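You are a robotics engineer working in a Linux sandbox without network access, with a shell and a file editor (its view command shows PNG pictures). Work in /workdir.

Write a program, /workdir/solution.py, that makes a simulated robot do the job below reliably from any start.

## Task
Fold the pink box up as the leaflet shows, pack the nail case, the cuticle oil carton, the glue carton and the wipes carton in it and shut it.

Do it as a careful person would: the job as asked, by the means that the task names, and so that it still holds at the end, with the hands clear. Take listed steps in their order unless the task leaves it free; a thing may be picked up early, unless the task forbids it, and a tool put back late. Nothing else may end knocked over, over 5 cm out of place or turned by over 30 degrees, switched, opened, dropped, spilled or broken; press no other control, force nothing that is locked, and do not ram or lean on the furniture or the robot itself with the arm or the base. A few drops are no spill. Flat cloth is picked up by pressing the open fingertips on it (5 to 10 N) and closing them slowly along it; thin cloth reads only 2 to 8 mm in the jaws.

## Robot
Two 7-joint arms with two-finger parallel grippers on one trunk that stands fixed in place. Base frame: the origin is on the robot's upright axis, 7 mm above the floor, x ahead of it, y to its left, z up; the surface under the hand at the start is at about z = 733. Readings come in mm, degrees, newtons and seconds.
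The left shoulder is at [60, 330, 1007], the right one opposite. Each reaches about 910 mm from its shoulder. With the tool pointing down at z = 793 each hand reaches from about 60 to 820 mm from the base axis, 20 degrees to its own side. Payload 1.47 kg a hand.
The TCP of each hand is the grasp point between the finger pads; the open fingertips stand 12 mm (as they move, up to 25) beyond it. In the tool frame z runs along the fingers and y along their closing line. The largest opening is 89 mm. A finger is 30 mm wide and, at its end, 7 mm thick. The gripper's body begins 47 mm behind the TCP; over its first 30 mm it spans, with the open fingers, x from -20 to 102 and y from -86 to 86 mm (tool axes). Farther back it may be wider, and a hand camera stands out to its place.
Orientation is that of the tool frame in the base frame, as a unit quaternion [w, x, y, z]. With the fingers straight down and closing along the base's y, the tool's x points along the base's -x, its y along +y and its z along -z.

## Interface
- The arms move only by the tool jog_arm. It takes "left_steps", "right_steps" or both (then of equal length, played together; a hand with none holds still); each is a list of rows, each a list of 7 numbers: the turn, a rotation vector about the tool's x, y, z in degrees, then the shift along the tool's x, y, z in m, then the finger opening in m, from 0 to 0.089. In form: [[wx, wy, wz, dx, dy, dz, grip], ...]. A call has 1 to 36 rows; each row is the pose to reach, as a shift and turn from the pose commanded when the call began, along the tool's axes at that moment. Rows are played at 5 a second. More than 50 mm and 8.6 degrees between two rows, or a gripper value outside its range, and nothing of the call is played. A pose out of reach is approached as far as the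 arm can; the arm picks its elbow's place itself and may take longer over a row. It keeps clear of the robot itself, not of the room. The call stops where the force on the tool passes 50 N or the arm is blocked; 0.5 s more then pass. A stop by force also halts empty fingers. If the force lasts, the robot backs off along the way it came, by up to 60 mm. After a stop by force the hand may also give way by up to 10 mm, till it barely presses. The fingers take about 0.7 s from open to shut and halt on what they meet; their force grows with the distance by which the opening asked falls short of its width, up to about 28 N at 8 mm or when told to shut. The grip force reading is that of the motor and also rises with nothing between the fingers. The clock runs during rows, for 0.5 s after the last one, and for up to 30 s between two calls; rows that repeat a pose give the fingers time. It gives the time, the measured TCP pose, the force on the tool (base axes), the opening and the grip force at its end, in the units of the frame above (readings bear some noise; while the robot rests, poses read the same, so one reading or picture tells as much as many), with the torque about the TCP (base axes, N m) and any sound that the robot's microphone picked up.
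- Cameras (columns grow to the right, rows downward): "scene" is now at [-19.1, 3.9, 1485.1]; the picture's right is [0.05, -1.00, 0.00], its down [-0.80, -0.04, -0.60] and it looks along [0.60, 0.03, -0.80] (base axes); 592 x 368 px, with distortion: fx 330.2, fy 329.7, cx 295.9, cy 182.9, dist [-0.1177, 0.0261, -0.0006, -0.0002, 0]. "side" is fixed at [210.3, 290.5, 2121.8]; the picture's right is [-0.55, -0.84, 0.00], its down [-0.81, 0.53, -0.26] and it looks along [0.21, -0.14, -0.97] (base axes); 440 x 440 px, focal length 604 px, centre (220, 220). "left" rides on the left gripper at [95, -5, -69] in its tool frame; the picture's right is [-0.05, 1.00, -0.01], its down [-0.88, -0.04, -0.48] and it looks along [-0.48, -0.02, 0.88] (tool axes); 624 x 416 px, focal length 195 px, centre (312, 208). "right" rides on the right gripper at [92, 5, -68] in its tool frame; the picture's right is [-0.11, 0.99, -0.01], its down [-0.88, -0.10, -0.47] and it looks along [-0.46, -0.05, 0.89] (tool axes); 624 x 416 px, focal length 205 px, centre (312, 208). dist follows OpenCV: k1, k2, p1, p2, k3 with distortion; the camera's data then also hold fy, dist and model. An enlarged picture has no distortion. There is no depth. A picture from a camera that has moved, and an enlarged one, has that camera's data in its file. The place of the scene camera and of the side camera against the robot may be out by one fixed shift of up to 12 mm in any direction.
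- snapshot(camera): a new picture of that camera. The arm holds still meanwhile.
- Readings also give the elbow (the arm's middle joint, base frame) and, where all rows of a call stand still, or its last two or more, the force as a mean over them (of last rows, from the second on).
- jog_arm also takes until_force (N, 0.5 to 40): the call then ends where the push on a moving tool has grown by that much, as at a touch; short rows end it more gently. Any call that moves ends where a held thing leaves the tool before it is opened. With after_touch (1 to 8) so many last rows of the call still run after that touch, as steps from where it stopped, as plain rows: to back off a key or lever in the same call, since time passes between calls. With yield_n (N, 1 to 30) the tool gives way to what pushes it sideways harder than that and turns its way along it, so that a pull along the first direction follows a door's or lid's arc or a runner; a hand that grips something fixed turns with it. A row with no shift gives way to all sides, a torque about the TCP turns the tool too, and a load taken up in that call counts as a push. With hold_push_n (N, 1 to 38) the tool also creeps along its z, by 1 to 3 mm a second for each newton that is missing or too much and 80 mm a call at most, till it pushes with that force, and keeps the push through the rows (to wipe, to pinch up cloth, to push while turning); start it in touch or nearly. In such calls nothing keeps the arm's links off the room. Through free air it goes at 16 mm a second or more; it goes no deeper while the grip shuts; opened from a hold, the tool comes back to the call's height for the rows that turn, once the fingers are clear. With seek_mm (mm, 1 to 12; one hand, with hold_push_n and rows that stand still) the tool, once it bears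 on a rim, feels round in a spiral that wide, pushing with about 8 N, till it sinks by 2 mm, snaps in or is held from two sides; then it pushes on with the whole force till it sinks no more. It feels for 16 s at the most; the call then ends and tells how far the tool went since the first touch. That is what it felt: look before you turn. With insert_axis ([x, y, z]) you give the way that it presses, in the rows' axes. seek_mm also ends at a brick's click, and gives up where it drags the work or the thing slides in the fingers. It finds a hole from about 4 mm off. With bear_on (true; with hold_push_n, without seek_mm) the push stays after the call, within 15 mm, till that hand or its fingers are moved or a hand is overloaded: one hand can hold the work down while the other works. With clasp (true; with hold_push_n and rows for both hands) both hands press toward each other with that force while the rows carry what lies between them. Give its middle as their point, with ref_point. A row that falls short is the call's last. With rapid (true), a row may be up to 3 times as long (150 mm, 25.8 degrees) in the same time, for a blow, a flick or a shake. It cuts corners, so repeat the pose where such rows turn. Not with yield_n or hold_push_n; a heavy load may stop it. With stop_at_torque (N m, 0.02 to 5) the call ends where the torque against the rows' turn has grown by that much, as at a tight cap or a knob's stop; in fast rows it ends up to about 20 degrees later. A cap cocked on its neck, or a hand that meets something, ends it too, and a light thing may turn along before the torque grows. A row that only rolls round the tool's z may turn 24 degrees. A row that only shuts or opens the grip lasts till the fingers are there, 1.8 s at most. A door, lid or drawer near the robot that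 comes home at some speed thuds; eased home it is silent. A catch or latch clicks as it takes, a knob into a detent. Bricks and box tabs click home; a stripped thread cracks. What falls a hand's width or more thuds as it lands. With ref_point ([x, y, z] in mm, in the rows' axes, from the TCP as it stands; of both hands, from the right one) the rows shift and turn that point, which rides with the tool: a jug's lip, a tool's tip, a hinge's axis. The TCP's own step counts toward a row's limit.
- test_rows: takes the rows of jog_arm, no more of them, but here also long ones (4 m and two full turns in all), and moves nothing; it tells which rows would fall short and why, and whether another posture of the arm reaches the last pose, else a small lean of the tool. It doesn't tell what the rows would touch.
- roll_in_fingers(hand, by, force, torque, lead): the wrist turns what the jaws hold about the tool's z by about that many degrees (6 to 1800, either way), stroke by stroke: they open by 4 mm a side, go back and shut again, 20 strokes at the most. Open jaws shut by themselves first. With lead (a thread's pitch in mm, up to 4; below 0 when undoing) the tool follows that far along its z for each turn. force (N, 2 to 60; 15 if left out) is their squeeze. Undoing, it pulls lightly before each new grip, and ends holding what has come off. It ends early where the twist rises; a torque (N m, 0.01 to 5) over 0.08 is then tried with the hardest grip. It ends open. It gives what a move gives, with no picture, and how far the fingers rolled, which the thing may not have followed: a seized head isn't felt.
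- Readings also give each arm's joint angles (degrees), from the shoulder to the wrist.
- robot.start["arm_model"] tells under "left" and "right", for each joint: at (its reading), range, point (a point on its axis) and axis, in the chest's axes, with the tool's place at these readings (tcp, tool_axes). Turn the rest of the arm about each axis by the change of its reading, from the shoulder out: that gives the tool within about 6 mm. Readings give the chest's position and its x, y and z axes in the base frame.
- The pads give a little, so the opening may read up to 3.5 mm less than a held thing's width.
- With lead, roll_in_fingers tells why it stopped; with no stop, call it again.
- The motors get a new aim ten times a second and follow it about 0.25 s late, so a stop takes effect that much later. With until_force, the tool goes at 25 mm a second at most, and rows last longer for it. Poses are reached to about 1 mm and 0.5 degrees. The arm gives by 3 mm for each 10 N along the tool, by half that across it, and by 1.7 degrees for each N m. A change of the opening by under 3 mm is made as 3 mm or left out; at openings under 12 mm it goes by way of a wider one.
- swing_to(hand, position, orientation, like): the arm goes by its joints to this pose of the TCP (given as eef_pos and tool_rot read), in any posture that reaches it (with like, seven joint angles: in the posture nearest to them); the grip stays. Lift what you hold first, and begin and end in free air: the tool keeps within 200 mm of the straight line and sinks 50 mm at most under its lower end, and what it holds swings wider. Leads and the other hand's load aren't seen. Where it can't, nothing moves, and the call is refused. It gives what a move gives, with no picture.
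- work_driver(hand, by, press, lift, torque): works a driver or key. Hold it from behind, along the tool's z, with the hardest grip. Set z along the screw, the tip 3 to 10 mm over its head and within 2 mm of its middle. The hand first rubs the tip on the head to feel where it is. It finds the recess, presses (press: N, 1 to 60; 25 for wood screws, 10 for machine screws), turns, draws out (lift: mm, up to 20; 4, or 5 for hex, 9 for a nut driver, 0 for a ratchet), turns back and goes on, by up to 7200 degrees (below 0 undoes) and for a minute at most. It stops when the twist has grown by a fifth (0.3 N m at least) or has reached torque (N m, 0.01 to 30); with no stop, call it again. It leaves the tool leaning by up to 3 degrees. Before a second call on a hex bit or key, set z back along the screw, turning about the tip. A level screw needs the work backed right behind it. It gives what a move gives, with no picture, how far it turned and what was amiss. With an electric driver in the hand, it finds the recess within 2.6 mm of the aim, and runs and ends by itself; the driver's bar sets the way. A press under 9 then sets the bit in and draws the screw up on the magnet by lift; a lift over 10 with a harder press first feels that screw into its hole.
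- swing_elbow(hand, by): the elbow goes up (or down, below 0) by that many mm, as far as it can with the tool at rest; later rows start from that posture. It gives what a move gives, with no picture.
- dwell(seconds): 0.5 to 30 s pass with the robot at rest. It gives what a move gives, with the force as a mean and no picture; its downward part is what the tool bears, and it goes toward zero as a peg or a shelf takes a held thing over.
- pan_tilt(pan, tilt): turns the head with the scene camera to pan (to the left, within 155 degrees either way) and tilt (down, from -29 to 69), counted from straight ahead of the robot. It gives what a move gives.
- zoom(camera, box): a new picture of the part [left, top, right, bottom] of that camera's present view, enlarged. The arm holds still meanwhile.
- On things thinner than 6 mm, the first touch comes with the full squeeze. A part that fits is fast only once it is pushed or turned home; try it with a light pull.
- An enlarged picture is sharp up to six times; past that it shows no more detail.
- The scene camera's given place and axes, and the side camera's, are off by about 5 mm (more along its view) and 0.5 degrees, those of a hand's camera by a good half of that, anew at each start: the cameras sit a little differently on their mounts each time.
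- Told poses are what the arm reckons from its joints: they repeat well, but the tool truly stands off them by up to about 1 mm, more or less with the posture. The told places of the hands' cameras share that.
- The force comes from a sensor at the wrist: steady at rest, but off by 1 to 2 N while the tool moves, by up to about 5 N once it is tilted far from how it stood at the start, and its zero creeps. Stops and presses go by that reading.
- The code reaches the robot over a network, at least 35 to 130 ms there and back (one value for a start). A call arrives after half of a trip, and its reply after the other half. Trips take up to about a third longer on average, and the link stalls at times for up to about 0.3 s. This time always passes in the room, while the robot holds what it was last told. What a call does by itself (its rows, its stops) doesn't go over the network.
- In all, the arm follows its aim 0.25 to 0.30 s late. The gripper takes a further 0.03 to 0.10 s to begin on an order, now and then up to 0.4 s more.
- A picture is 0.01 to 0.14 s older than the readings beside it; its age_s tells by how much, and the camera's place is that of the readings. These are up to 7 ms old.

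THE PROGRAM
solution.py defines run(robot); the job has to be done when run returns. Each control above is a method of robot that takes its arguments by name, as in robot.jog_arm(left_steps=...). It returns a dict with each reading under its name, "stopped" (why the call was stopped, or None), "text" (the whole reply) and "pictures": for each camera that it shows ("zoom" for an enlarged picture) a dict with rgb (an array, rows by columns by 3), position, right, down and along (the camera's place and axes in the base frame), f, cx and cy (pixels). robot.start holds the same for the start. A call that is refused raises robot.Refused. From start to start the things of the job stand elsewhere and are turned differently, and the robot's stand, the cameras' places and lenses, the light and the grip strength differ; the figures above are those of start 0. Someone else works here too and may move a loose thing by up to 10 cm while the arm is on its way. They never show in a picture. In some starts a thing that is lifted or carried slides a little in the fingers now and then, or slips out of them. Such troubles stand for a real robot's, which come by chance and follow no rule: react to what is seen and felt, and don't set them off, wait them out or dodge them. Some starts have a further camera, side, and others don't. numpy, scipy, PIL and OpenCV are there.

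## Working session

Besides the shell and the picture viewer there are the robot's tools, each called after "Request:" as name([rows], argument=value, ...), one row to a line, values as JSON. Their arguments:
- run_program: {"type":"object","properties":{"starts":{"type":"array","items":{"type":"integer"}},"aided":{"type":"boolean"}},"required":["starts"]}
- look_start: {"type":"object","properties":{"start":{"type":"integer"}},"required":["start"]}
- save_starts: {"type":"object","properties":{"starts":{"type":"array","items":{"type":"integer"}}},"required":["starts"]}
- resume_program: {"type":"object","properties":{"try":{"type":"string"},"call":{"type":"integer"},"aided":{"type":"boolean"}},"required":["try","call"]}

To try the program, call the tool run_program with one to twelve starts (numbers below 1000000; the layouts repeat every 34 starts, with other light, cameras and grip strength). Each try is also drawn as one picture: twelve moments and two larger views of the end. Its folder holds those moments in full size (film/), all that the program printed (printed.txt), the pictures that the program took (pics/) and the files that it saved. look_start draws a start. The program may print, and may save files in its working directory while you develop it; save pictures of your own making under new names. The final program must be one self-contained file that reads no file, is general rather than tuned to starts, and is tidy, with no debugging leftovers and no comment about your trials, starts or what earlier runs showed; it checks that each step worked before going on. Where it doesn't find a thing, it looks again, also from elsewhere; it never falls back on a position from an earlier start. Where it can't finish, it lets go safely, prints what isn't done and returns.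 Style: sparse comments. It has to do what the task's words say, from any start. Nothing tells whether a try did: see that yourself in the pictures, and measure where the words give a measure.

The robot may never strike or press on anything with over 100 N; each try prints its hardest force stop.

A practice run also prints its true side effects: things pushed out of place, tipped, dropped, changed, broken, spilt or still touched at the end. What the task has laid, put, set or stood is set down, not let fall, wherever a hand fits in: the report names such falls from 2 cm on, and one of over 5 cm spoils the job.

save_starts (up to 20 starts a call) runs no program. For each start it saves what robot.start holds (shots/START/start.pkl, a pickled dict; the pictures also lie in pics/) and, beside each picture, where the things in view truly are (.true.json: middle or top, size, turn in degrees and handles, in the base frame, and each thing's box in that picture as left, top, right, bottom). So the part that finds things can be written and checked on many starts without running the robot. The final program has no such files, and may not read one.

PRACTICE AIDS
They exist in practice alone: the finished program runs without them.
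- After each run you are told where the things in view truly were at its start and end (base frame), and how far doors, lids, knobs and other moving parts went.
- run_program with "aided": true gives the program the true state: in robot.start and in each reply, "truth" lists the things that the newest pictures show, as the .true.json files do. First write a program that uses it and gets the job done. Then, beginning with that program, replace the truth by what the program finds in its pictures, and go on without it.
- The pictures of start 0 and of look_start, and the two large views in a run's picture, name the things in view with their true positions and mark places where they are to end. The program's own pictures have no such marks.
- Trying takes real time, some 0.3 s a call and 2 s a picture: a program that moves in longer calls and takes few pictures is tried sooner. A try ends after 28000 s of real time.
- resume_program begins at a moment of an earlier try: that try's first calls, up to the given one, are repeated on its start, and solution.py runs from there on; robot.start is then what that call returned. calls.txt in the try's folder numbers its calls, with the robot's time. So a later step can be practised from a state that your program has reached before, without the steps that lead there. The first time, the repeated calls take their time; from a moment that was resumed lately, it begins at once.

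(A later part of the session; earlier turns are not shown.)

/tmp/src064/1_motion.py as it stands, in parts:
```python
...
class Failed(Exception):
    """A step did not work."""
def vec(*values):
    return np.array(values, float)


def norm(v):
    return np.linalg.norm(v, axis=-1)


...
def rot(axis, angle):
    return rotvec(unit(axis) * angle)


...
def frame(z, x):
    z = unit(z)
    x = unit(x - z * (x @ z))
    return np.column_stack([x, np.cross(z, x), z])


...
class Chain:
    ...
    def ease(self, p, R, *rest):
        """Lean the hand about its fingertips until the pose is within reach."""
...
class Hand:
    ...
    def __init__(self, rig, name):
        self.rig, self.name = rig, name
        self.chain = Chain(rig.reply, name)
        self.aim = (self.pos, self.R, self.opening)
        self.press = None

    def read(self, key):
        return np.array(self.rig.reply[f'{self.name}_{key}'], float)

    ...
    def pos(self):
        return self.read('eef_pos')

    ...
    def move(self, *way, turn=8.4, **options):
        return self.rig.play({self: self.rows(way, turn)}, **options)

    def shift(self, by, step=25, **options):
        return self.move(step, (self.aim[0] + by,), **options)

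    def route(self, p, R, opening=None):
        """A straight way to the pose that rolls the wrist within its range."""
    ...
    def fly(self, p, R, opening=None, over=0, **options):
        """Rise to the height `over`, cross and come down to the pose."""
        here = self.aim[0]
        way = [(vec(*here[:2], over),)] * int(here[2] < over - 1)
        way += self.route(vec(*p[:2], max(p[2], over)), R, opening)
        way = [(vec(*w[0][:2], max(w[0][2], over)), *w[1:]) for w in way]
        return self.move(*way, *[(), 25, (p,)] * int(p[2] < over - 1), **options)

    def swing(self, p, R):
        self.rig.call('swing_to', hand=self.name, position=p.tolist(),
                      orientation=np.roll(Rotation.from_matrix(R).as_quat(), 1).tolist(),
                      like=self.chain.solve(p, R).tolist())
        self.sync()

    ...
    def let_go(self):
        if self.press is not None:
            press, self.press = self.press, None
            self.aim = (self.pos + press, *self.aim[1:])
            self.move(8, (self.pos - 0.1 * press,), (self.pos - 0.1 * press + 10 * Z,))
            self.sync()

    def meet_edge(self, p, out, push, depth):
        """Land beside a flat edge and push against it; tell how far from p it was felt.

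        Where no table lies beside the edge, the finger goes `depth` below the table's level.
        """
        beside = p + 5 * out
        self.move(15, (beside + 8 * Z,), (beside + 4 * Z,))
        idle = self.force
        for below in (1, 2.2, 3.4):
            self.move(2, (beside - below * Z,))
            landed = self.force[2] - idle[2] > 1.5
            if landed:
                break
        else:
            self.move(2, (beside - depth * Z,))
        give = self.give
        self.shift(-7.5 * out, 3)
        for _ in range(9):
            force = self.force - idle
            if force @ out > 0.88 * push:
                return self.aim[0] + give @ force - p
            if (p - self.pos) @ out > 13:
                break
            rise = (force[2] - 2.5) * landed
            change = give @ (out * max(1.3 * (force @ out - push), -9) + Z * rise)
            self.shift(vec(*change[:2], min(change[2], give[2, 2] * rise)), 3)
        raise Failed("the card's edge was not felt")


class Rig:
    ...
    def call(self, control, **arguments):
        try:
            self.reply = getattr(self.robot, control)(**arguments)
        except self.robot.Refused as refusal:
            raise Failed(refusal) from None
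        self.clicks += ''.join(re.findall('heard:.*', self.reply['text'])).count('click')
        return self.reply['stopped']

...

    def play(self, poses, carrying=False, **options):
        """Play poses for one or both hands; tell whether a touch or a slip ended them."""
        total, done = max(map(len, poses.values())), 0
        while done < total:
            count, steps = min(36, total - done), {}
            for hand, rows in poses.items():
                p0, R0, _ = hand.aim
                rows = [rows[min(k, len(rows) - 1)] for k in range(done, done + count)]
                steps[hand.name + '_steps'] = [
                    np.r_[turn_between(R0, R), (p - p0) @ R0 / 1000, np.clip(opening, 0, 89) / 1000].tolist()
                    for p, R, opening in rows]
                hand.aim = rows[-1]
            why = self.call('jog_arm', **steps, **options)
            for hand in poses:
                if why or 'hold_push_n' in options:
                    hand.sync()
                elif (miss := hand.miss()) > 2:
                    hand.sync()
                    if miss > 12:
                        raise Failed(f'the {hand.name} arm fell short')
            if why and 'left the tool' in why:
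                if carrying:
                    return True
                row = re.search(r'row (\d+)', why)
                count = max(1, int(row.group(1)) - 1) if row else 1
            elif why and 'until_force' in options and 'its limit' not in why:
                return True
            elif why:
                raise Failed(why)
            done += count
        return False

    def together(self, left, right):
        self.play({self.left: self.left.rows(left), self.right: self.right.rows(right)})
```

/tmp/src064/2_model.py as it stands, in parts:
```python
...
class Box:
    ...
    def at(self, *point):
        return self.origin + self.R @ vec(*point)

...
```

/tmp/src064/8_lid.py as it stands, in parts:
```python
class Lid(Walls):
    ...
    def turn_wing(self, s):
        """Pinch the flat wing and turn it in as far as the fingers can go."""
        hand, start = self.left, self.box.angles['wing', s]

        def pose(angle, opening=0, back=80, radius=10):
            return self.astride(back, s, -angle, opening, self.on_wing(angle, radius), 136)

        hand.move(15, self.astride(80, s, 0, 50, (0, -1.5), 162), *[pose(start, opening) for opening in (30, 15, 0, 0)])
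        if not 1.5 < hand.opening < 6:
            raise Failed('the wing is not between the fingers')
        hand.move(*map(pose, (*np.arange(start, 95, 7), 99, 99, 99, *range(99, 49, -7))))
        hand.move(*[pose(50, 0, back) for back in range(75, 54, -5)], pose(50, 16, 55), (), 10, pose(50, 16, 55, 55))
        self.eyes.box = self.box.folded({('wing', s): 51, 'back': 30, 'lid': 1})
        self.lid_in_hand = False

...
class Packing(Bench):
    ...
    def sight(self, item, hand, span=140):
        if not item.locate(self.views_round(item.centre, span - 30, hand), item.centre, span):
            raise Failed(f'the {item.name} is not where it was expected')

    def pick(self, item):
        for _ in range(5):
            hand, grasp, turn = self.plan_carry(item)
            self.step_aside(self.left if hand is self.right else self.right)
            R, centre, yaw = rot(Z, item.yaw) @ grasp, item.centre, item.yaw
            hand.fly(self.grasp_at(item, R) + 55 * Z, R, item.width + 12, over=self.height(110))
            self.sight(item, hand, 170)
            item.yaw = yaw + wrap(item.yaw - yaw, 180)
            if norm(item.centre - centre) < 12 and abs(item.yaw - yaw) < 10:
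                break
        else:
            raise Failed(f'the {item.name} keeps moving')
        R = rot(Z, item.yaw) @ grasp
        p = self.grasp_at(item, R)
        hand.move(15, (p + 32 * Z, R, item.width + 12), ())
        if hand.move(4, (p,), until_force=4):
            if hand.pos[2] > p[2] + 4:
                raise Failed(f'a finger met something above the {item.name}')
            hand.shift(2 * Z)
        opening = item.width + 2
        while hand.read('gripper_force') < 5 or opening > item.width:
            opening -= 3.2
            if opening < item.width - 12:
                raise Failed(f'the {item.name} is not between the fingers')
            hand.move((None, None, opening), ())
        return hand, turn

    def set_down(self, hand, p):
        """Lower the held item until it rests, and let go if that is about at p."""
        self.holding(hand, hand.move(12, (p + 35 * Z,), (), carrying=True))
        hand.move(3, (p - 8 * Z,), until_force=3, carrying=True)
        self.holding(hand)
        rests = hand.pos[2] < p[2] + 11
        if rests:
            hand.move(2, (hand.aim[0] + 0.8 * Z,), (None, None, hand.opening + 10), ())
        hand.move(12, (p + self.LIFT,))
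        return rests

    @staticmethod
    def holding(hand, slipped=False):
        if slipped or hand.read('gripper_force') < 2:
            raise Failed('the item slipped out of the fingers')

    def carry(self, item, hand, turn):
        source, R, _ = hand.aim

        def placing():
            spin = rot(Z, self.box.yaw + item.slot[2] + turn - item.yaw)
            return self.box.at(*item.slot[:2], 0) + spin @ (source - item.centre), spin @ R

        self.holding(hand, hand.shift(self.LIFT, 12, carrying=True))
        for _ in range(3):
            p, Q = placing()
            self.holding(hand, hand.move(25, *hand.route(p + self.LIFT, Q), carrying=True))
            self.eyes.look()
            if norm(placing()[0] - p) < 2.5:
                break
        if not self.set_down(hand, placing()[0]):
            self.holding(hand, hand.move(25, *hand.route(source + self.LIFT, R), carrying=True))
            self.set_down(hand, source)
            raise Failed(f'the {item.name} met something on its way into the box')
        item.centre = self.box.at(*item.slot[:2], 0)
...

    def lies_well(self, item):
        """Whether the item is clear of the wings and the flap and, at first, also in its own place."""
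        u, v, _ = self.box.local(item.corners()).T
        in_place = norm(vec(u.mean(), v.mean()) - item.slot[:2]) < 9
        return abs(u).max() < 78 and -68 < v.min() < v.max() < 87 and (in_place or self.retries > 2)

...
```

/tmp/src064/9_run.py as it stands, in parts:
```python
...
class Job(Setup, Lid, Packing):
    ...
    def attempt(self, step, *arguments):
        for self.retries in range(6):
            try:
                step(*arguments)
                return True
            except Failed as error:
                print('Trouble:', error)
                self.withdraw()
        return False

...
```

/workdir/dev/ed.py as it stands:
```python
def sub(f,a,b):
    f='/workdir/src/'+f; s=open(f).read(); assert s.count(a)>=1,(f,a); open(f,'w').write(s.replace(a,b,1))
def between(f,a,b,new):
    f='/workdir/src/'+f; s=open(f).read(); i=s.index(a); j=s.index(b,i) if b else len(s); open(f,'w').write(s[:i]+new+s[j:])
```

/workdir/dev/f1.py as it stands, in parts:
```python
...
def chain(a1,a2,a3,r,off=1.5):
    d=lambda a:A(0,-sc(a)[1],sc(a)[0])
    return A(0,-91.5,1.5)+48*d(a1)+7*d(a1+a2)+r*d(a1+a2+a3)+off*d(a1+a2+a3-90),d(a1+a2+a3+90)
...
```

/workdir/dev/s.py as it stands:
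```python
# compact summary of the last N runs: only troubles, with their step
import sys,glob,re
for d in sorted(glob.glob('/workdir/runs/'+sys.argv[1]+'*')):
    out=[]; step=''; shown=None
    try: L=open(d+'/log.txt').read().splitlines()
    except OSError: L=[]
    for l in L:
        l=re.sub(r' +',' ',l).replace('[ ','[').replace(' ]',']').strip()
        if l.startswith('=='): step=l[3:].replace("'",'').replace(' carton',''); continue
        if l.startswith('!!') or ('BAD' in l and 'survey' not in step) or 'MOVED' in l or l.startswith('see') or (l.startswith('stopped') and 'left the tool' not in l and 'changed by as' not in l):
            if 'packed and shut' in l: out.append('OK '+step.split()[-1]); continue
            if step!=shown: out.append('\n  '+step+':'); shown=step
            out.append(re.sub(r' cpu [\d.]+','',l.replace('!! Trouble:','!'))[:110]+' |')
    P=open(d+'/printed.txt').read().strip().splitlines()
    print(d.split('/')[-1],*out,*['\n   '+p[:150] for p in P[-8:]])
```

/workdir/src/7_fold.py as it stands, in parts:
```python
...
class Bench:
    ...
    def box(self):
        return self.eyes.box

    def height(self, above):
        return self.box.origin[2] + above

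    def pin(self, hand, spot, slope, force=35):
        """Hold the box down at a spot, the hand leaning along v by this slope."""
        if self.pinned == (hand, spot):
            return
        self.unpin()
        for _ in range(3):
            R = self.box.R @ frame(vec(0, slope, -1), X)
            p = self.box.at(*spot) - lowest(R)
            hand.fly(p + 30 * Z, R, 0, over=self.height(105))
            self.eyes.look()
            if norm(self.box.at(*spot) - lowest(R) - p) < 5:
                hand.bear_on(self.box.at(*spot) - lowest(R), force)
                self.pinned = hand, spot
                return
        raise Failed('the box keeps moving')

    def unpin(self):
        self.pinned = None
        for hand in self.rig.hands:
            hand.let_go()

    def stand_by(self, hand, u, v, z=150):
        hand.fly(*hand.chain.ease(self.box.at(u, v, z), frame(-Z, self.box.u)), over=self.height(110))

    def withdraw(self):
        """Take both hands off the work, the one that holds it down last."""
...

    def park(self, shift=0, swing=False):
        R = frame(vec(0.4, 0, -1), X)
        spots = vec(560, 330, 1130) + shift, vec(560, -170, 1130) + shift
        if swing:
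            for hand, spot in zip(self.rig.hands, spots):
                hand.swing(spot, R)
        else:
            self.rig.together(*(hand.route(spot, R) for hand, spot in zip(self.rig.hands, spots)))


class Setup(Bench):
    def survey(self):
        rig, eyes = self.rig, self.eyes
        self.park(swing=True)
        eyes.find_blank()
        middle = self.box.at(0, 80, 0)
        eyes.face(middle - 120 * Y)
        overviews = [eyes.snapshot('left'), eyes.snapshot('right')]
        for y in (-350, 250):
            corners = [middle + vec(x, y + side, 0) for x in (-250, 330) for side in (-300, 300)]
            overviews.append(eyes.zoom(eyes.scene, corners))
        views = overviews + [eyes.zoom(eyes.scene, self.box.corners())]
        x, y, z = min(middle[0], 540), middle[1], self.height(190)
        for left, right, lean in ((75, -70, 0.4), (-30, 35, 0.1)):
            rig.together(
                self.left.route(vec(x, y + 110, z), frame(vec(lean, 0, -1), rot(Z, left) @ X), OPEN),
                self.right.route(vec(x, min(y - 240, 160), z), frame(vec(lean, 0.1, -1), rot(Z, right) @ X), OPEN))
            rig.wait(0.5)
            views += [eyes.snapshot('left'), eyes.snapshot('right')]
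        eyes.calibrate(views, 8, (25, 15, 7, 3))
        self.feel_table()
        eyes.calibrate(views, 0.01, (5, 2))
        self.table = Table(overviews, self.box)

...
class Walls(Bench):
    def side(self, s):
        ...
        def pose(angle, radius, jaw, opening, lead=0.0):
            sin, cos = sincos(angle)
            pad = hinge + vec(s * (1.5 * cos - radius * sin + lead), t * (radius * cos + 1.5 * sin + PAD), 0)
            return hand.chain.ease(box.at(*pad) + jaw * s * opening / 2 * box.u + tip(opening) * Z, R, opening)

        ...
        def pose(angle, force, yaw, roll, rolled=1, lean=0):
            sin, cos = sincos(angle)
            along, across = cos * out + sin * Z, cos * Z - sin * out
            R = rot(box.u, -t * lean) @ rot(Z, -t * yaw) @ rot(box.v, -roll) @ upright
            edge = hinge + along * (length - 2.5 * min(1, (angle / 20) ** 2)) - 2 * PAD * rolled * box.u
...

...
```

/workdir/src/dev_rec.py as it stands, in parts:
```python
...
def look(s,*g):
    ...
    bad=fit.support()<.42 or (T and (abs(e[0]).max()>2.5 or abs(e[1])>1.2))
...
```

```bash
cd /workdir && cat > /tmp/e.py <<'E'
exec(open('/workdir/dev/ed.py').read())
sub('1_motion.py','        self.press = None\n','        self.press, self.loaded = None, False\n')
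sub('1_motion.py','''    def play(self, poses, carrying=False, **options):
        """Play poses for one or both hands; tell whether a touch or a slip ended them."""''','''    def play(self, poses, **options):
        """Play poses for one or both hands; tell whether a touch ended them."""''')
sub('1_motion.py','''                        raise Failed(f'the {hand.name} arm fell short')
            if why and 'left the tool' in why:
                if carrying:
                    return True
''','''                        raise Failed(f'the {hand.name} arm fell short')
                if hand.loaded and (slipped or hand.read('gripper_force') < 2):
                    hand.loaded = False
                    raise Failed('the item slipped out of the fingers')
            if slipped:
''')
sub('1_motion.py','''            why = self.call('jog_arm', **steps, **options)
''','''            why = self.call('jog_arm', **steps, **options)
            slipped = why and 'left the tool' in why
''')
sub('1_motion.py','''    def meet_edge(''','''    def release(self):
        self.loaded = False
        self.move(2, (self.aim[0] + 0.8 * Z,), (None, None, self.opening + 10), ())

    def meet_edge(''')
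sub('7_fold.py','slope, force=35','slope, force=32')
sub('7_fold.py','''                hand.let_go()
                p, R = hand.pos, hand.R
''','''                hand.let_go()
                if hand.loaded:
                    hand.shift(-100 * Z, 4, until_force=3)
                    hand.release()
                p, R = hand.pos, hand.R
''')
between('7_fold.py','    def park(self','class Setup','''    def parking(self, hand, shift=0):
        return vec(560, 330 if hand is self.left else -170, 1130) + shift, frame(vec(0.4, 0, -1), X)

    def park(self, shift=0):
        self.rig.together(*(hand.route(*self.parking(hand, shift)) for hand in self.rig.hands))

    def untwist(self):
        """Bring the elbow of a free arm back up if it has drifted far to one side."""
        for hand in self.rig.hands:
            if hand.press is None and not self.lid_in_hand and abs(hand.read('joint angles')[2]) > 65:
                with contextlib.suppress(Failed):
                    hand.fly(*self.parking(hand), over=self.height(150))
                hand.swing(*self.parking(hand))


''')
sub('7_fold.py','''        self.park(swing=True)
''','''        for hand in rig.hands:
            hand.swing(*self.parking(hand))
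''')
sub('9_run.py','''                step(*arguments)
''','''                if self.table:
                    self.untwist()
                step(*arguments)
''')
sub('8_lid.py','''        hand.move(*[pose(50, 0, back) for back in range(75, 54, -5)], pose(50, 16, 55), (), 10, pose(50, 16, 55, 55))
''','''        hand.move(10, pose(50, 0, 72), pose(50, 0, 64), pose(50, 16, 64), (), hand.chain.ease(*pose(50, 16, 64, 52)))
''')
between('8_lid.py','    def set_down(self','    def lies_well','''    def set_down(self, hand, p):
        """Lower the held item until it rests, and let go if that is about at p."""
        hand.move(12, (p + 35 * Z,), ())
        hand.move(3, (p - 8 * Z,), until_force=3)
        if hand.pos[2] > p[2] + 11:
            raise Failed('the item met something on its way down')
        hand.release()
        hand.move(12, (p + self.LIFT,), 30, hand.chain.ease(p + 1.5 * self.LIFT, hand.aim[1]))

    def carry(self, item, hand, turn):
        source, R, _ = hand.aim

        def placing():
            spin = rot(Z, self.box.yaw + item.slot[2] + turn - item.yaw)
            return self.box.at(*item.slot[:2], 0) + spin @ (source - item.centre), spin @ R

        try:
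            hand.shift(self.LIFT, 12)
            for _ in range(3):
                p, Q = placing()
                hand.move(25, *hand.route(p + self.LIFT, Q))
                self.eyes.look()
                if norm(placing()[0] - p) < 2.5:
                    break
            self.set_down(hand, placing()[0])
        except Failed:
            if hand.loaded:
                hand.fly(source + self.LIFT, R, over=(source + self.LIFT)[2])
                self.set_down(hand, source)
            raise
        item.centre = self.box.at(*item.slot[:2], 0)
        self.sight(item, hand, 100)

''')
sub('8_lid.py','''            hand.move((None, None, opening), ())
        return hand, turn''','''            hand.move((None, None, opening), ())
        hand.loaded = True
        return hand, turn''')
E
python3 /tmp/e.py; src/mk.sh dev_rec.py
```

```text
(no output)
```

Request:
run_program(starts=[41,43,56,58,59,61], aided=true)

```text
start 41: the program ran to its end; ended at 381 s after 226 calls; force stops 0; side effects: none; picture: runs/066_start41/film.png
truly, at the start (base frame, mm): pink box middle [645.0, 252.0, 747.0], turned 14.0 degrees; nail case middle [658.0, -238.0, 758.0], turned -154.0 degrees; pink box inside top [645.0, 253.0, 748.0], turned 14.0 degrees; cuticle oil carton middle [572.0, -133.0, 762.0], turned 45.0 degrees; glue carton middle [641.0, -164.0, 759.0], turned 49.0 degrees; wipes carton middle [559.0, -80.0, 758.0], turned 37.0 degrees; order tray middle [610.0, -163.0, 750.0], turned 137.0 degrees; pink box left side middle [538.0, 225.0, 747.0], turned to 0.0 degrees (shut 90.0, open 0.0); pink box left back ear middle [510.0, 336.0, 747.0], turned to 0.0 degrees (shut 90.0, open 0.0); pink box left front ear middle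 [567.0, 111.0, 747.0], turned to 0.0 degrees (shut 90.0, open 0.0); pink box left lid wing middle [491.0, 450.0, 747.0], turned to 0.0 degrees (shut 90.0, open 0.0); pink box back wall middle [617.0, 364.0, 747.0], turned to -0.0 degrees (shut 90.0, open 0.0); pink box front wall middle [673.0, 139.0, 747.0], turned to -0.0 degrees (shut 90.0, open 0.0); pink box wall top middle [680.0, 113.0, 747.0], turned to -0.0 degrees (shut 90.0, open 0.0); pink box inner wall middle [687.0, 87.0, 747.0], turned to 0.0 degrees (shut 90.0, open 0.0); pink box lid middle [590.0, 471.0, 747.0], turned to -0.0 degrees (shut 90.0, open 0.0)
truly, at the end (base frame, mm): pink box middle [624.0, 201.0, 747.0], turned 19.0 degrees; nail case middle [658.0, -238.0, 758.0], turned -154.0 degrees; pink box inside top [624.0, 203.0, 749.0], turned 19.0 degrees; cuticle oil carton middle [572.0, -133.0, 762.0], turned 45.0 degrees; glue carton middle [641.0, -164.0, 759.0], turned 49.0 degrees; wipes carton middle [559.0, -80.0, 758.0], turned 37.0 degrees; pink box inner wall middle [671.0, 65.0, 804.0], turned to 1.1 degrees (shut 90.0, open 0.0); pink box left back ear middle [539.0, 264.0, 772.0], turned to 92.3 degrees (shut 90.0, open 0.0); pink box right back ear middle [653.0, 303.0, 771.0], turned to 91.4 degrees (shut 90.0, open 0.0); pink box wall top middle [666.0, 78.0, 782.0], turned to 15.2 degrees (shut 90.0, open 0.0); pink box back wall middle [587.0, 311.0, 747.0], turned to 0.0 degrees (shut 90.0, open 0.0); pink box right side middle [706.0, 229.0, 771.0], turned to 88.8 degrees (shut 90.0, open 0.0); pink box left side middle [541.0, 173.0, 771.0], turned to 88.1 degrees (shut 90.0, open 0.0); pink box front wall middle [659.0, 97.0, 763.0], turned to 41.4 degrees (shut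 90.0, open 0.0); pink box left front ear middle [597.0, 100.0, 772.0], turned to 92.6 degrees (shut 90.0, open 0.0); pink box right front ear middle [707.0, 137.0, 772.0], turned to 92.5 degrees (shut 90.0, open 0.0)
truly, parts that move: pink box left side turns from 90 (shut) to 0 (open) degrees: 0 at the start, 0 to 151.3 on the way, 88.1 at the end; pink box left back ear turns from 90 (shut) to 0 (open) degrees: 0 at the start, -46.8 to 161.3 on the way, 92.3 at the end; pink box left front ear turns from 90 (shut) to 0 (open) degrees: 0 at the start, -46.9 to 161.5 on the way, 92.6 at the end; pink box left lid wing turns from 90 (shut) to 0 (open) degrees: 0 at the start, 0 to 0 on the way, -0 at the end; pink box back wall turns from 90 (shut) to 0 (open) degrees: -0 at the start, -0 to 0.1 on the way, 0 at the end; pink box front wall turns from 90 (shut) to 0 (open) degrees: -0 at the start, -0.3 to 75.5 on the way, 41.4 at the end; pink box wall top turns from 90 (shut) to 0 (open) degrees: -0 at the start, -0 to 37.2 on the way, 15.2 at the end; pink box inner wall turns from 90 (shut) to 0 (open) degrees: 0 at the start, 0 to 13.9 on the way, 1.1 at the end

start 43: the program ran to its end; ended at 222 s after 174 calls; force stops 0; side effects: none; picture: runs/066_start43/film.png
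truly, at the start (base frame, mm): pink box middle [499.0, 432.0, 734.0], turned 11.0 degrees; nail case middle [644.0, -21.0, 747.0], turned 129.0 degrees; pink box inside top [498.0, 433.0, 736.0], turned 11.0 degrees; cuticle oil carton middle [595.0, 27.0, 748.0], turned -120.0 degrees; glue carton middle [549.0, 68.0, 747.0], turned -134.0 degrees; wipes carton middle [533.0, 129.0, 747.0], turned 179.0 degrees; pink box front wall middle [520.0, 318.0, 734.0], turned to -0.0 degrees (shut 90.0, open 0.0); pink box left side middle [390.0, 411.0, 734.0], turned to 0.0 degrees (shut 90.0, open 0.0); pink box wall top middle [525.0, 291.0, 734.0], turned to -0.0 degrees (shut 90.0, open 0.0); pink box right side middle [607.0, 453.0, 734.0], turned to 0.0 degrees (shut 90.0, open 0.0); pink box left front ear middle [412.0, 296.0, 734.0], turned to -0.0 degrees (shut 90.0, open 0.0); pink box inner wall middle [530.0, 265.0, 734.0], turned to 0.0 degrees (shut 90.0, open 0.0); pink box right front ear middle [629.0, 337.0, 734.0], turned to -0.0 degrees (shut 90.0, open 0.0); pink box back wall middle [477.0, 545.0, 734.0], turned to -0.0 degrees (shut 90.0, open 0.0); pink box left back ear middle [368.0, 524.0, 734.0], turned to 0.0 degrees (shut 90.0, open 0.0); pink box right back ear middle [585.0, 566.0, 734.0], turned to 0.0 degrees (shut 90.0, open 0.0)
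truly, at the end (base frame, mm): pink box middle [452.0, 396.0, 735.0], turned -6.0 degrees; nail case middle [644.0, -21.0, 747.0], turned 129.0 degrees; pink box inside top [452.0, 398.0, 736.0], turned -6.0 degrees; cuticle oil carton middle [595.0, 27.0, 748.0], turned -120.0 degrees; glue carton middle [549.0, 68.0, 747.0], turned -134.0 degrees; wipes carton middle [533.0, 129.0, 747.0], turned 179.0 degrees; pink box left side middle [342.0, 408.0, 735.0], turned to 1.1 degrees (shut 90.0, open 0.0); pink box front wall middle [440.0, 281.0, 735.0], turned to 0.1 degrees (shut 90.0, open 0.0); pink box left back ear middle [353.0, 522.0, 735.0], turned to 0.2 degrees (shut 90.0, open 0.0); pink box wall top middle [437.0, 254.0, 735.0], turned to -0.0 degrees (shut 90.0, open 0.0); pink box inner wall middle [434.0, 227.0, 735.0], turned to 0.0 degrees (shut 90.0, open 0.0); pink box back wall middle [463.0, 512.0, 734.0], turned to -0.0 degrees (shut 90.0, open 0.0); pink box left front ear middle [330.0, 291.0, 735.0], turned to 0.2 degrees (shut 90.0, open 0.0); pink box right side middle [562.0, 385.0, 735.0], turned to 0.0 degrees (shut 90.0, open 0.0); pink box right front ear middle [550.0, 268.0, 735.0], turned to 0.1 degrees (shut 90.0, open 0.0); pink box left lid wing middle [375.0, 635.0, 735.0], turned to 0.0 degrees (shut 90.0, open 0.0)
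truly, parts that move: pink box front wall turns from 90 (shut) to 0 (open) degrees: -0 at the start, -0 to 0.1 on the way, 0.1 at the end; pink box left side turns from 90 (shut) to 0 (open) degrees: 0 at the start, 0 to 1.3 on the way, 1.1 at the end; pink box wall top turns from 90 (shut) to 0 (open) degrees: -0 at the start, -0 to -0 on the way, -0 at the end; pink box right side turns from 90 (shut) to 0 (open) degrees: 0 at the start, 0 to 0 on the way, 0 at the end; pink box left front ear turns from 90 (shut) to 0 (open) degrees: -0 at the start, -0 to 0.2 on the way, 0.2 at the end; pink box inner wall turns from 90 (shut) to 0 (open) degrees: 0 at the start, 0 to 0 on the way, 0 at the end; pink box right front ear turns from 90 (shut) to 0 (open) degrees: -0 at the start, -0 to 0.1 on the way, 0.1 at the end; pink box back wall turns from 90 (shut) to 0 (open) degrees: -0 at the start, -0 to -0 on the way, -0 at the end

start 56: the program ran to its end; ended at 522 s after 314 calls; force stops 0; side effects: none; picture: runs/066_start56/film.png
truly, at the start (base frame, mm): pink box middle [513.0, 364.0, 740.0], turned -17.0 degrees; nail case middle [617.0, -37.0, 751.0], turned -26.0 degrees; pink box inside top [514.0, 366.0, 741.0], turned -17.0 degrees; cuticle oil carton middle [572.0, 9.0, 755.0], turned 73.0 degrees; glue carton middle [520.0, 44.0, 752.0], turned -147.0 degrees; wipes carton middle [447.0, 67.0, 751.0], turned -124.0 degrees; pink box left back ear middle [440.0, 506.0, 740.0], turned to 0.0 degrees (shut 90.0, open 0.0); pink box left side middle [407.0, 395.0, 740.0], turned to 0.0 degrees (shut 90.0, open 0.0); order tray middle [545.0, 22.0, 743.0], turned 151.0 degrees; pink box back wall middle [546.0, 475.0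, 740.0], turned to -0.0 degrees (shut 90.0, open 0.0); pink box left lid wing middle [482.0, 613.0, 740.0], turned to 0.0 degrees (shut 90.0, open 0.0); pink box lid middle [578.0, 581.0, 740.0], turned to 0.0 degrees (shut 90.0, open 0.0); pink box left front ear middle [374.0, 283.0, 740.0], turned to -0.0 degrees (shut 90.0, open 0.0); pink box right back ear middle [652.0, 443.0, 740.0], turned to 0.0 degrees (shut 90.0, open 0.0); pink box front wall middle [480.0, 253.0, 740.0], turned to -0.0 degrees (shut 90.0, open 0.0); pink box right side middle [619.0, 332.0, 740.0], turned to 0.0 degrees (shut 90.0, open 0.0)
truly, at the end (base frame, mm): pink box middle [444.0, 386.0, 740.0], turned 0.0 degrees; nail case middle [617.0, -37.0, 751.0], turned -26.0 degrees; pink box inside top [444.0, 388.0, 742.0], turned 0.0 degrees; cuticle oil carton middle [572.0, 9.0, 755.0], turned 73.0 degrees; glue carton middle [520.0, 44.0, 752.0], turned -147.0 degrees; wipes carton middle [447.0, 67.0, 751.0], turned -124.0 degrees; pink box inner wall middle [443.0, 289.0, 793.0], turned to 58.4 degrees (shut 90.0, open 0.0); pink box wall top middle [443.0, 266.0, 781.0], turned to 47.9 degrees (shut 90.0, open 0.0); pink box front wall middle [443.0, 280.0, 759.0], turned to 52.3 degrees (shut 90.0, open 0.0); pink box left front ear middle [385.0, 298.0, 765.0], turned to 88.8 degrees (shut 90.0, open 0.0); pink box right front ear middle [501.0, 298.0, 764.0], turned to 89.4 degrees (shut 90.0, open 0.0); pink box left back ear middle [384.0, 474.0, 765.0], turned to 91.7 degrees (shut 90.0, open 0.0); pink box right back ear middle [504.0, 473.0, 764.0], turned to 92.1 degrees (shut 90.0, open 0.0); pink box back wall middle [444.0, 502.0, 740.0], turned to -0.0 degrees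 (shut 90.0, open 0.0); pink box left side middle [357.0, 387.0, 764.0], turned to 88.8 degrees (shut 90.0, open 0.0); pink box right side middle [530.0, 386.0, 764.0], turned to 89.3 degrees (shut 90.0, open 0.0)
truly, parts that move: pink box left back ear turns from 90 (shut) to 0 (open) degrees: 0 at the start, -41.4 to 160.8 on the way, 91.7 at the end; pink box left side turns from 90 (shut) to 0 (open) degrees: 0 at the start, 0 to 149.8 on the way, 88.8 at the end; pink box back wall turns from 90 (shut) to 0 (open) degrees: -0 at the start, -0 to -0 on the way, -0 at the end; pink box left lid wing turns from 90 (shut) to 0 (open) degrees: 0 at the start, 0 to 0.1 on the way, 0.1 at the end; pink box lid turns from 90 (shut) to 0 (open) degrees: 0 at the start, 0 to 0 on the way, 0 at the end; pink box left front ear turns from 90 (shut) to 0 (open) degrees: -0 at the start, -41.5 to 161.1 on the way, 88.8 at the end; pink box right back ear turns from 90 (shut) to 0 (open) degrees: 0 at the start, -49.3 to 159.8 on the way, 92.1 at the end; pink box front wall turns from 90 (shut) to 0 (open) degrees: -0 at the start, -0.8 to 90.5 on the way, 52.3 at the end

start 58: the program ran to its end; ended at 714 s after 458 calls; force stops 0; side effects: none; picture: runs/066_start58/film.png
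truly, at the start (base frame, mm): pink box middle [473.0, 345.0, 735.0], turned 25.0 degrees; nail case middle [707.0, -89.0, 746.0], turned 88.0 degrees; pink box inside top [472.0, 347.0, 736.0], turned 25.0 degrees; cuticle oil carton middle [666.0, -29.0, 749.0], turned -175.0 degrees; glue carton middle [655.0, 10.0, 747.0], turned -172.0 degrees; wipes carton middle [651.0, 74.0, 746.0], turned -15.0 degrees; pink box back wall middle [424.0, 450.0, 735.0], turned to -0.0 degrees (shut 90.0, open 0.0); pink box right back ear middle [524.0, 496.0, 735.0], turned to 0.0 degrees (shut 90.0, open 0.0); pink box right side middle [573.0, 392.0, 735.0], turned to 0.0 degrees (shut 90.0, open 0.0); pink box left back ear middle [324.0, 403.0, 735.0], turned to 0.0 degrees (shut 90.0, open 0.0); pink box lid middle [377.0, 550.0, 735.0], turned to -0.0 degrees (shut 90.0, open 0.0); pink box right lid wing middle [467.0, 596.0, 735.0], turned to 0.0 degrees (shut 90.0, open 0.0); pink box left side middle [372.0, 299.0, 735.0], turned to 0.0 degrees (shut 90.0, open 0.0); order tray middle [683.0, -12.0, 738.0], turned 110.0 degrees; pink box front wall middle [521.0, 240.0, 735.0], turned to -0.0 degrees (shut 90.0, open 0.0); pink box left lid wing middle [285.0, 511.0, 735.0], turned to 0.0 degrees (shut 90.0, open 0.0)
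truly, at the end (base frame, mm): pink box middle [497.0, 234.0, 735.0], turned -13.0 degrees; nail case middle [471.0, 273.0, 745.0], turned 167.0 degrees; pink box inside top [498.0, 235.0, 736.0], turned -13.0 degrees; cuticle oil carton middle [465.0, 200.0, 748.0], turned 167.0 degrees; glue carton middle [542.0, 270.0, 746.0], turned 167.0 degrees; wipes carton middle [532.0, 224.0, 745.0], turned -13.0 degrees; pink box lid middle [499.0, 241.0, 784.0], turned to 91.8 degrees (shut 90.0, open 0.0); pink box right back ear middle [576.0, 306.0, 759.0], turned to 89.4 degrees (shut 90.0, open 0.0); pink box back wall middle [519.0, 324.0, 759.0], turned to 87.3 degrees (shut 90.0, open 0.0); pink box right lid wing middle [578.0, 218.0, 765.0], turned to 90.1 degrees (shut 90.0, open 0.0); pink box left back ear middle [460.0, 333.0, 759.0], turned to 89.4 degrees (shut 90.0, open 0.0); pink box right side middle [582.0, 214.0, 759.0], turned to 89.1 degrees (shut 90.0, open 0.0); pink box left lid wing middle [418.0, 256.0, 765.0], turned to 89.8 degrees (shut 90.0, open 0.0); pink box wall top middle [477.0, 147.0, 783.0], turned to 83.4 degrees (shut 90.0, open 0.0); pink box left side middle [413.0, 254.0, 759.0], turned to 90.0 degrees (shut 90.0, open 0.0); pink box lid flap middle [479.0, 156.0, 766.0], turned to 87.6 degrees (shut 90.0, open 0.0)
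truly, parts that move: pink box back wall turns from 90 (shut) to 0 (open) degrees: -0 at the start, -0 to 89.4 on the way, 87.3 at the end; pink box right back ear turns from 90 (shut) to 0 (open) degrees: 0 at the start, -41.3 to 159.7 on the way, 89.4 at the end; pink box right side turns from 90 (shut) to 0 (open) degrees: 0 at the start, 0 to 150 on the way, 89.1 at the end; pink box left back ear turns from 90 (shut) to 0 (open) degrees: 0 at the start, -45.5 to 159.9 on the way, 89.4 at the end; pink box lid turns from 90 (shut) to 0 (open) degrees: -0 at the start, -1.7 to 91.9 on the way, 91.8 at the end; pink box right lid wing turns from 90 (shut) to 0 (open) degrees: 0 at the start, 0 to 160.1 on the way, 90.1 at the end; pink box left side turns from 90 (shut) to 0 (open) degrees: 0 at the start, 0 to 150.9 on the way, 90 at the end; pink box front wall turns from 90 (shut) to 0 (open) degrees: -0 at the start, -0.3 to 90.5 on the way, 89.4 at the end

start 59: the program ran to its end; ended at 482 s after 305 calls; force stops 0; side effects: none; picture: runs/066_start59/film.png
truly, at the start (base frame, mm): pink box middle [544.0, 410.0, 733.0], turned -8.0 degrees; nail case middle [692.0, 55.0, 745.0], turned 180.0 degrees; pink box inside top [545.0, 412.0, 735.0], turned -8.0 degrees; cuticle oil carton middle [647.0, -7.0, 748.0], turned -64.0 degrees; glue carton middle [587.0, -26.0, 746.0], turned -134.0 degrees; wipes carton middle [528.0, -84.0, 745.0], turned 122.0 degrees; pink box left side middle [435.0, 426.0, 733.0], turned to 0.0 degrees (shut 90.0, open 0.0); pink box left back ear middle [451.0, 540.0, 733.0], turned to 0.0 degrees (shut 90.0, open 0.0); pink box back wall middle [561.0, 525.0, 733.0], turned to -0.0 degrees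 (shut 90.0, open 0.0); pink box left front ear middle [418.0, 309.0, 733.0], turned to -0.0 degrees (shut 90.0, open 0.0); pink box front wall middle [528.0, 295.0, 733.0], turned to -0.0 degrees (shut 90.0, open 0.0); pink box right side middle [654.0, 394.0, 733.0], turned to 0.0 degrees (shut 90.0, open 0.0); pink box wall top middle [524.0, 268.0, 733.0], turned to -0.0 degrees (shut 90.0, open 0.0); pink box right back ear middle [670.0, 509.0, 733.0], turned to 0.0 degrees (shut 90.0, open 0.0); pink box inner wall middle [520.0, 242.0, 733.0], turned to 0.0 degrees (shut 90.0, open 0.0); pink box left lid wing middle [477.0, 651.0, 733.0], turned to 0.0 degrees (shut 90.0, open 0.0)
truly, at the end (base frame, mm): pink box middle [530.0, 313.0, 733.0], turned -7.0 degrees; nail case middle [692.0, 55.0, 745.0], turned 180.0 degrees; pink box inside top [531.0, 314.0, 735.0], turned -7.0 degrees; cuticle oil carton middle [647.0, -7.0, 748.0], turned -64.0 degrees; glue carton middle [587.0, -26.0, 746.0], turned -134.0 degrees; wipes carton middle [528.0, -84.0, 745.0], turned 122.0 degrees; pink box inner wall middle [519.0, 216.0, 784.0], turned to 65.6 degrees (shut 90.0, open 0.0); pink box wall top middle [516.0, 193.0, 775.0], turned to 47.5 degrees (shut 90.0, open 0.0); pink box front wall middle [517.0, 207.0, 752.0], turned to 52.3 degrees (shut 90.0, open 0.0); pink box right front ear middle [577.0, 218.0, 758.0], turned to 89.1 degrees (shut 90.0, open 0.0); pink box left front ear middle [462.0, 232.0, 758.0], turned to 89.1 degrees (shut 90.0, open 0.0); pink box left back ear middle [482.0, 407.0, 757.0], turned to 90.6 degrees (shut 90.0, open 0.0); pink box right back ear middle [600.0, 392.0, 758.0], turned to 92.2 degrees (shut 90.0, open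 0.0); pink box back wall middle [545.0, 427.0, 733.0], turned to -0.0 degrees (shut 90.0, open 0.0); pink box left side middle [444.0, 323.0, 757.0], turned to 89.6 degrees (shut 90.0, open 0.0); pink box right side middle [616.0, 302.0, 757.0], turned to 89.4 degrees (shut 90.0, open 0.0)
truly, parts that move: pink box left side turns from 90 (shut) to 0 (open) degrees: 0 at the start, 0 to 151.5 on the way, 89.6 at the end; pink box left back ear turns from 90 (shut) to 0 (open) degrees: 0 at the start, -47.8 to 158.9 on the way, 90.6 at the end; pink box back wall turns from 90 (shut) to 0 (open) degrees: -0 at the start, -0 to -0 on the way, -0 at the end; pink box left front ear turns from 90 (shut) to 0 (open) degrees: -0 at the start, -47.9 to 159.7 on the way, 89.1 at the end; pink box front wall turns from 90 (shut) to 0 (open) degrees: -0 at the start, -0.2 to 90.6 on the way, 52.3 at the end; pink box right side turns from 90 (shut) to 0 (open) degrees: 0 at the start, 0 to 152.4 on the way, 89.4 at the end; pink box wall top turns from 90 (shut) to 0 (open) degrees: -0 at the start, -0.1 to 82.7 on the way, 47.5 at the end; pink box right back ear turns from 90 (shut) to 0 (open) degrees: 0 at the start, -50.3 to 160.1 on the way, 92.2 at the end

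start 61: the program ran to its end; ended at 674 s after 426 calls; force stops 1, the hardest at 50 N; side effects: none; picture: runs/066_start61/film.png
truly, at the start (base frame, mm): pink box middle [508.0, 245.0, 751.0], turned -152.0 degrees; nail case middle [466.0, -192.0, 763.0], turned 128.0 degrees; pink box inside top [509.0, 243.0, 753.0], turned -152.0 degrees; cuticle oil carton middle [540.0, -179.0, 766.0], turned 85.0 degrees; glue carton middle [593.0, -220.0, 764.0], turned 57.0 degrees; wipes carton middle [672.0, -194.0, 763.0], turned 75.0 degrees; order tray middle [561.0, -195.0, 754.0], turned -7.0 degrees; pink box right side middle [410.0, 193.0, 751.0], turned to 0.0 degrees (shut 90.0, open 0.0); pink box right lid wing middle [525.0, -5.0, 751.0], turned to 0.0 degrees (shut 90.0, open 0.0); pink box right back ear middle [464.0, 91.0, 751.0], turned to 0.0 degrees (shut 90.0, open 0.0); pink box right front ear middle [356.0, 298.0, 751.0], turned to -0.0 degrees (shut 90.0, open 0.0); pink box back wall middle [562.0, 142.0, 751.0], turned to -0.0 degrees (shut 90.0, open 0.0); pink box front wall middle [455.0, 347.0, 751.0], turned to -0.0 degrees (shut 90.0, open 0.0); pink box wall top middle [442.0, 372.0, 751.0], turned to -0.0 degrees (shut 90.0, open 0.0); pink box lid flap middle [662.0, -50.0, 751.0], turned to 0.0 degrees (shut 90.0, open 0.0); pink box inner wall middle [430.0, 395.0, 751.0], turned to 0.0 degrees (shut 90.0, open 0.0)
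truly, at the end (base frame, mm): pink box middle [492.0, 125.0, 751.0], turned -17.0 degrees; nail case middle [468.0, 164.0, 762.0], turned 163.0 degrees; cuticle oil carton middle [457.0, 92.0, 765.0], turned -17.0 degrees; glue carton middle [539.0, 157.0, 763.0], turned -17.0 degrees; wipes carton middle [525.0, 111.0, 762.0], turned -17.0 degrees; pink box back wall middle [519.0, 213.0, 775.0], turned to 87.3 degrees (shut 90.0, open 0.0); order tray middle [561.0, -195.0, 754.0], turned -7.0 degrees; pink box left back ear middle [462.0, 227.0, 775.0], turned to 89.4 degrees (shut 90.0, open 0.0); pink box lid middle [494.0, 131.0, 801.0], turned to 91.7 degrees (shut 90.0, open 0.0); pink box wall top middle [465.0, 40.0, 800.0], turned to 83.9 degrees (shut 90.0, open 0.0); pink box right front ear middle [520.0, 23.0, 776.0], turned to 89.6 degrees (shut 90.0, open 0.0); pink box right lid wing middle [571.0, 103.0, 782.0], turned to 89.2 degrees (shut 90.0, open 0.0); pink box left lid wing middle [414.0, 153.0, 782.0], turned to 88.4 degrees (shut 90.0, open 0.0); pink box lid flap middle [467.0, 48.0, 783.0], turned to 87.3 degrees (shut 90.0, open 0.0); pink box front wall middle [464.0, 37.0, 775.0], turned to 89.4 degrees (shut 90.0, open 0.0); pink box right side middle [574.0, 98.0, 775.0], turned to 89.1 degrees (shut 90.0, open 0.0)
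truly, parts that move: pink box right side turns from 90 (shut) to 0 (open) degrees: 0 at the start, 0 to 148.2 on the way, 89.1 at the end; pink box right lid wing turns from 90 (shut) to 0 (open) degrees: 0 at the start, -0.3 to 158.3 on the way, 89.2 at the end; pink box right back ear turns from 90 (shut) to 0 (open) degrees: 0 at the start, -34.2 to 160.7 on the way, 89.4 at the end; pink box right front ear turns from 90 (shut) to 0 (open) degrees: -0 at the start, -34.2 to 159.6 on the way, 89.6 at the end; pink box back wall turns from 90 (shut) to 0 (open) degrees: -0 at the start, -0 to 89.6 on the way, 87.3 at the end; pink box front wall turns from 90 (shut) to 0 (open) degrees: -0 at the start, -0.6 to 90.5 on the way, 89.4 at the end; pink box wall top turns from 90 (shut) to 0 (open) degrees: -0 at the start, -0.1 to 96.6 on the way, 83.9 at the end; pink box lid flap turns from 90 (shut) to 0 (open) degrees: 0 at the start, -5.1 to 108.6 on the way, 87.3 at the end
```

```bash
cd /workdir; python3 dev/s.py 066
```

```text
066_start41 
  front_wall #130 t219: ! the right arm fell short | ! the right arm fell short | ! the right arm fell short | ! the right arm fell short | ! the right arm fell short | ! the right arm fell short | !! Not done: fold up the front wall; roll the inner wall over; fold up the back wall; fold in the far wing of  |
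066_start43 
  side[-1] #36 t42: ! the card's edge was not felt | ! the card's edge was not felt | ! the card's edge was not felt | ! the card's edge was not felt | ! the card's edge was not felt | ! the card's edge was not felt | !! Not done: fold up the near side wall; fold up the far side wall; fold in the far back ear; fold in the near |
066_start56 
  roll_over #170 t287: ! the inner wall does not go down | ! the inner wall does not go down | ! the inner wall does not go down | ! the inner wall does not go down | ! the inner wall does not go down | ! the inner wall does not go down | !! Not done: roll the inner wall over; fold up the back wall; fold in the far wing of the lid; fold in the nea |
066_start58 
  roll_over #173 t278: ! it stands at 49 degrees | 
  pack[cuticle oil] #334 t556: ! a finger met something above the cuticle oil carton | OK t708
066_start59 
  roll_over #163 t268: ! the inner wall does not go down | ! the inner wall does not go down | ! the inner wall does not go down | ! the inner wall does not go down | ! the inner wall does not go down | ! the inner wall does not go down | !! Not done: roll the inner wall over; fold up the back wall; fold in the far wing of the lid; fold in the nea |
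066_start61 
  slide #25 t27 508 243 -152: look#39 MOVED [0. -0.6 -0.2] 0.2 moved 56 sup 0.90 | look#50 MOVED [0.4 -0.9 -0.2] 0.2 moved 52 sup 0.88 | stopped: stopped in row 21 (right hand): the force on the tool passed its limit at 50 N (the readings are from | ! stopped in row 21 (right hand): the force on the tool passed its limit at 50 N (the readings are from after  | OK t664
```

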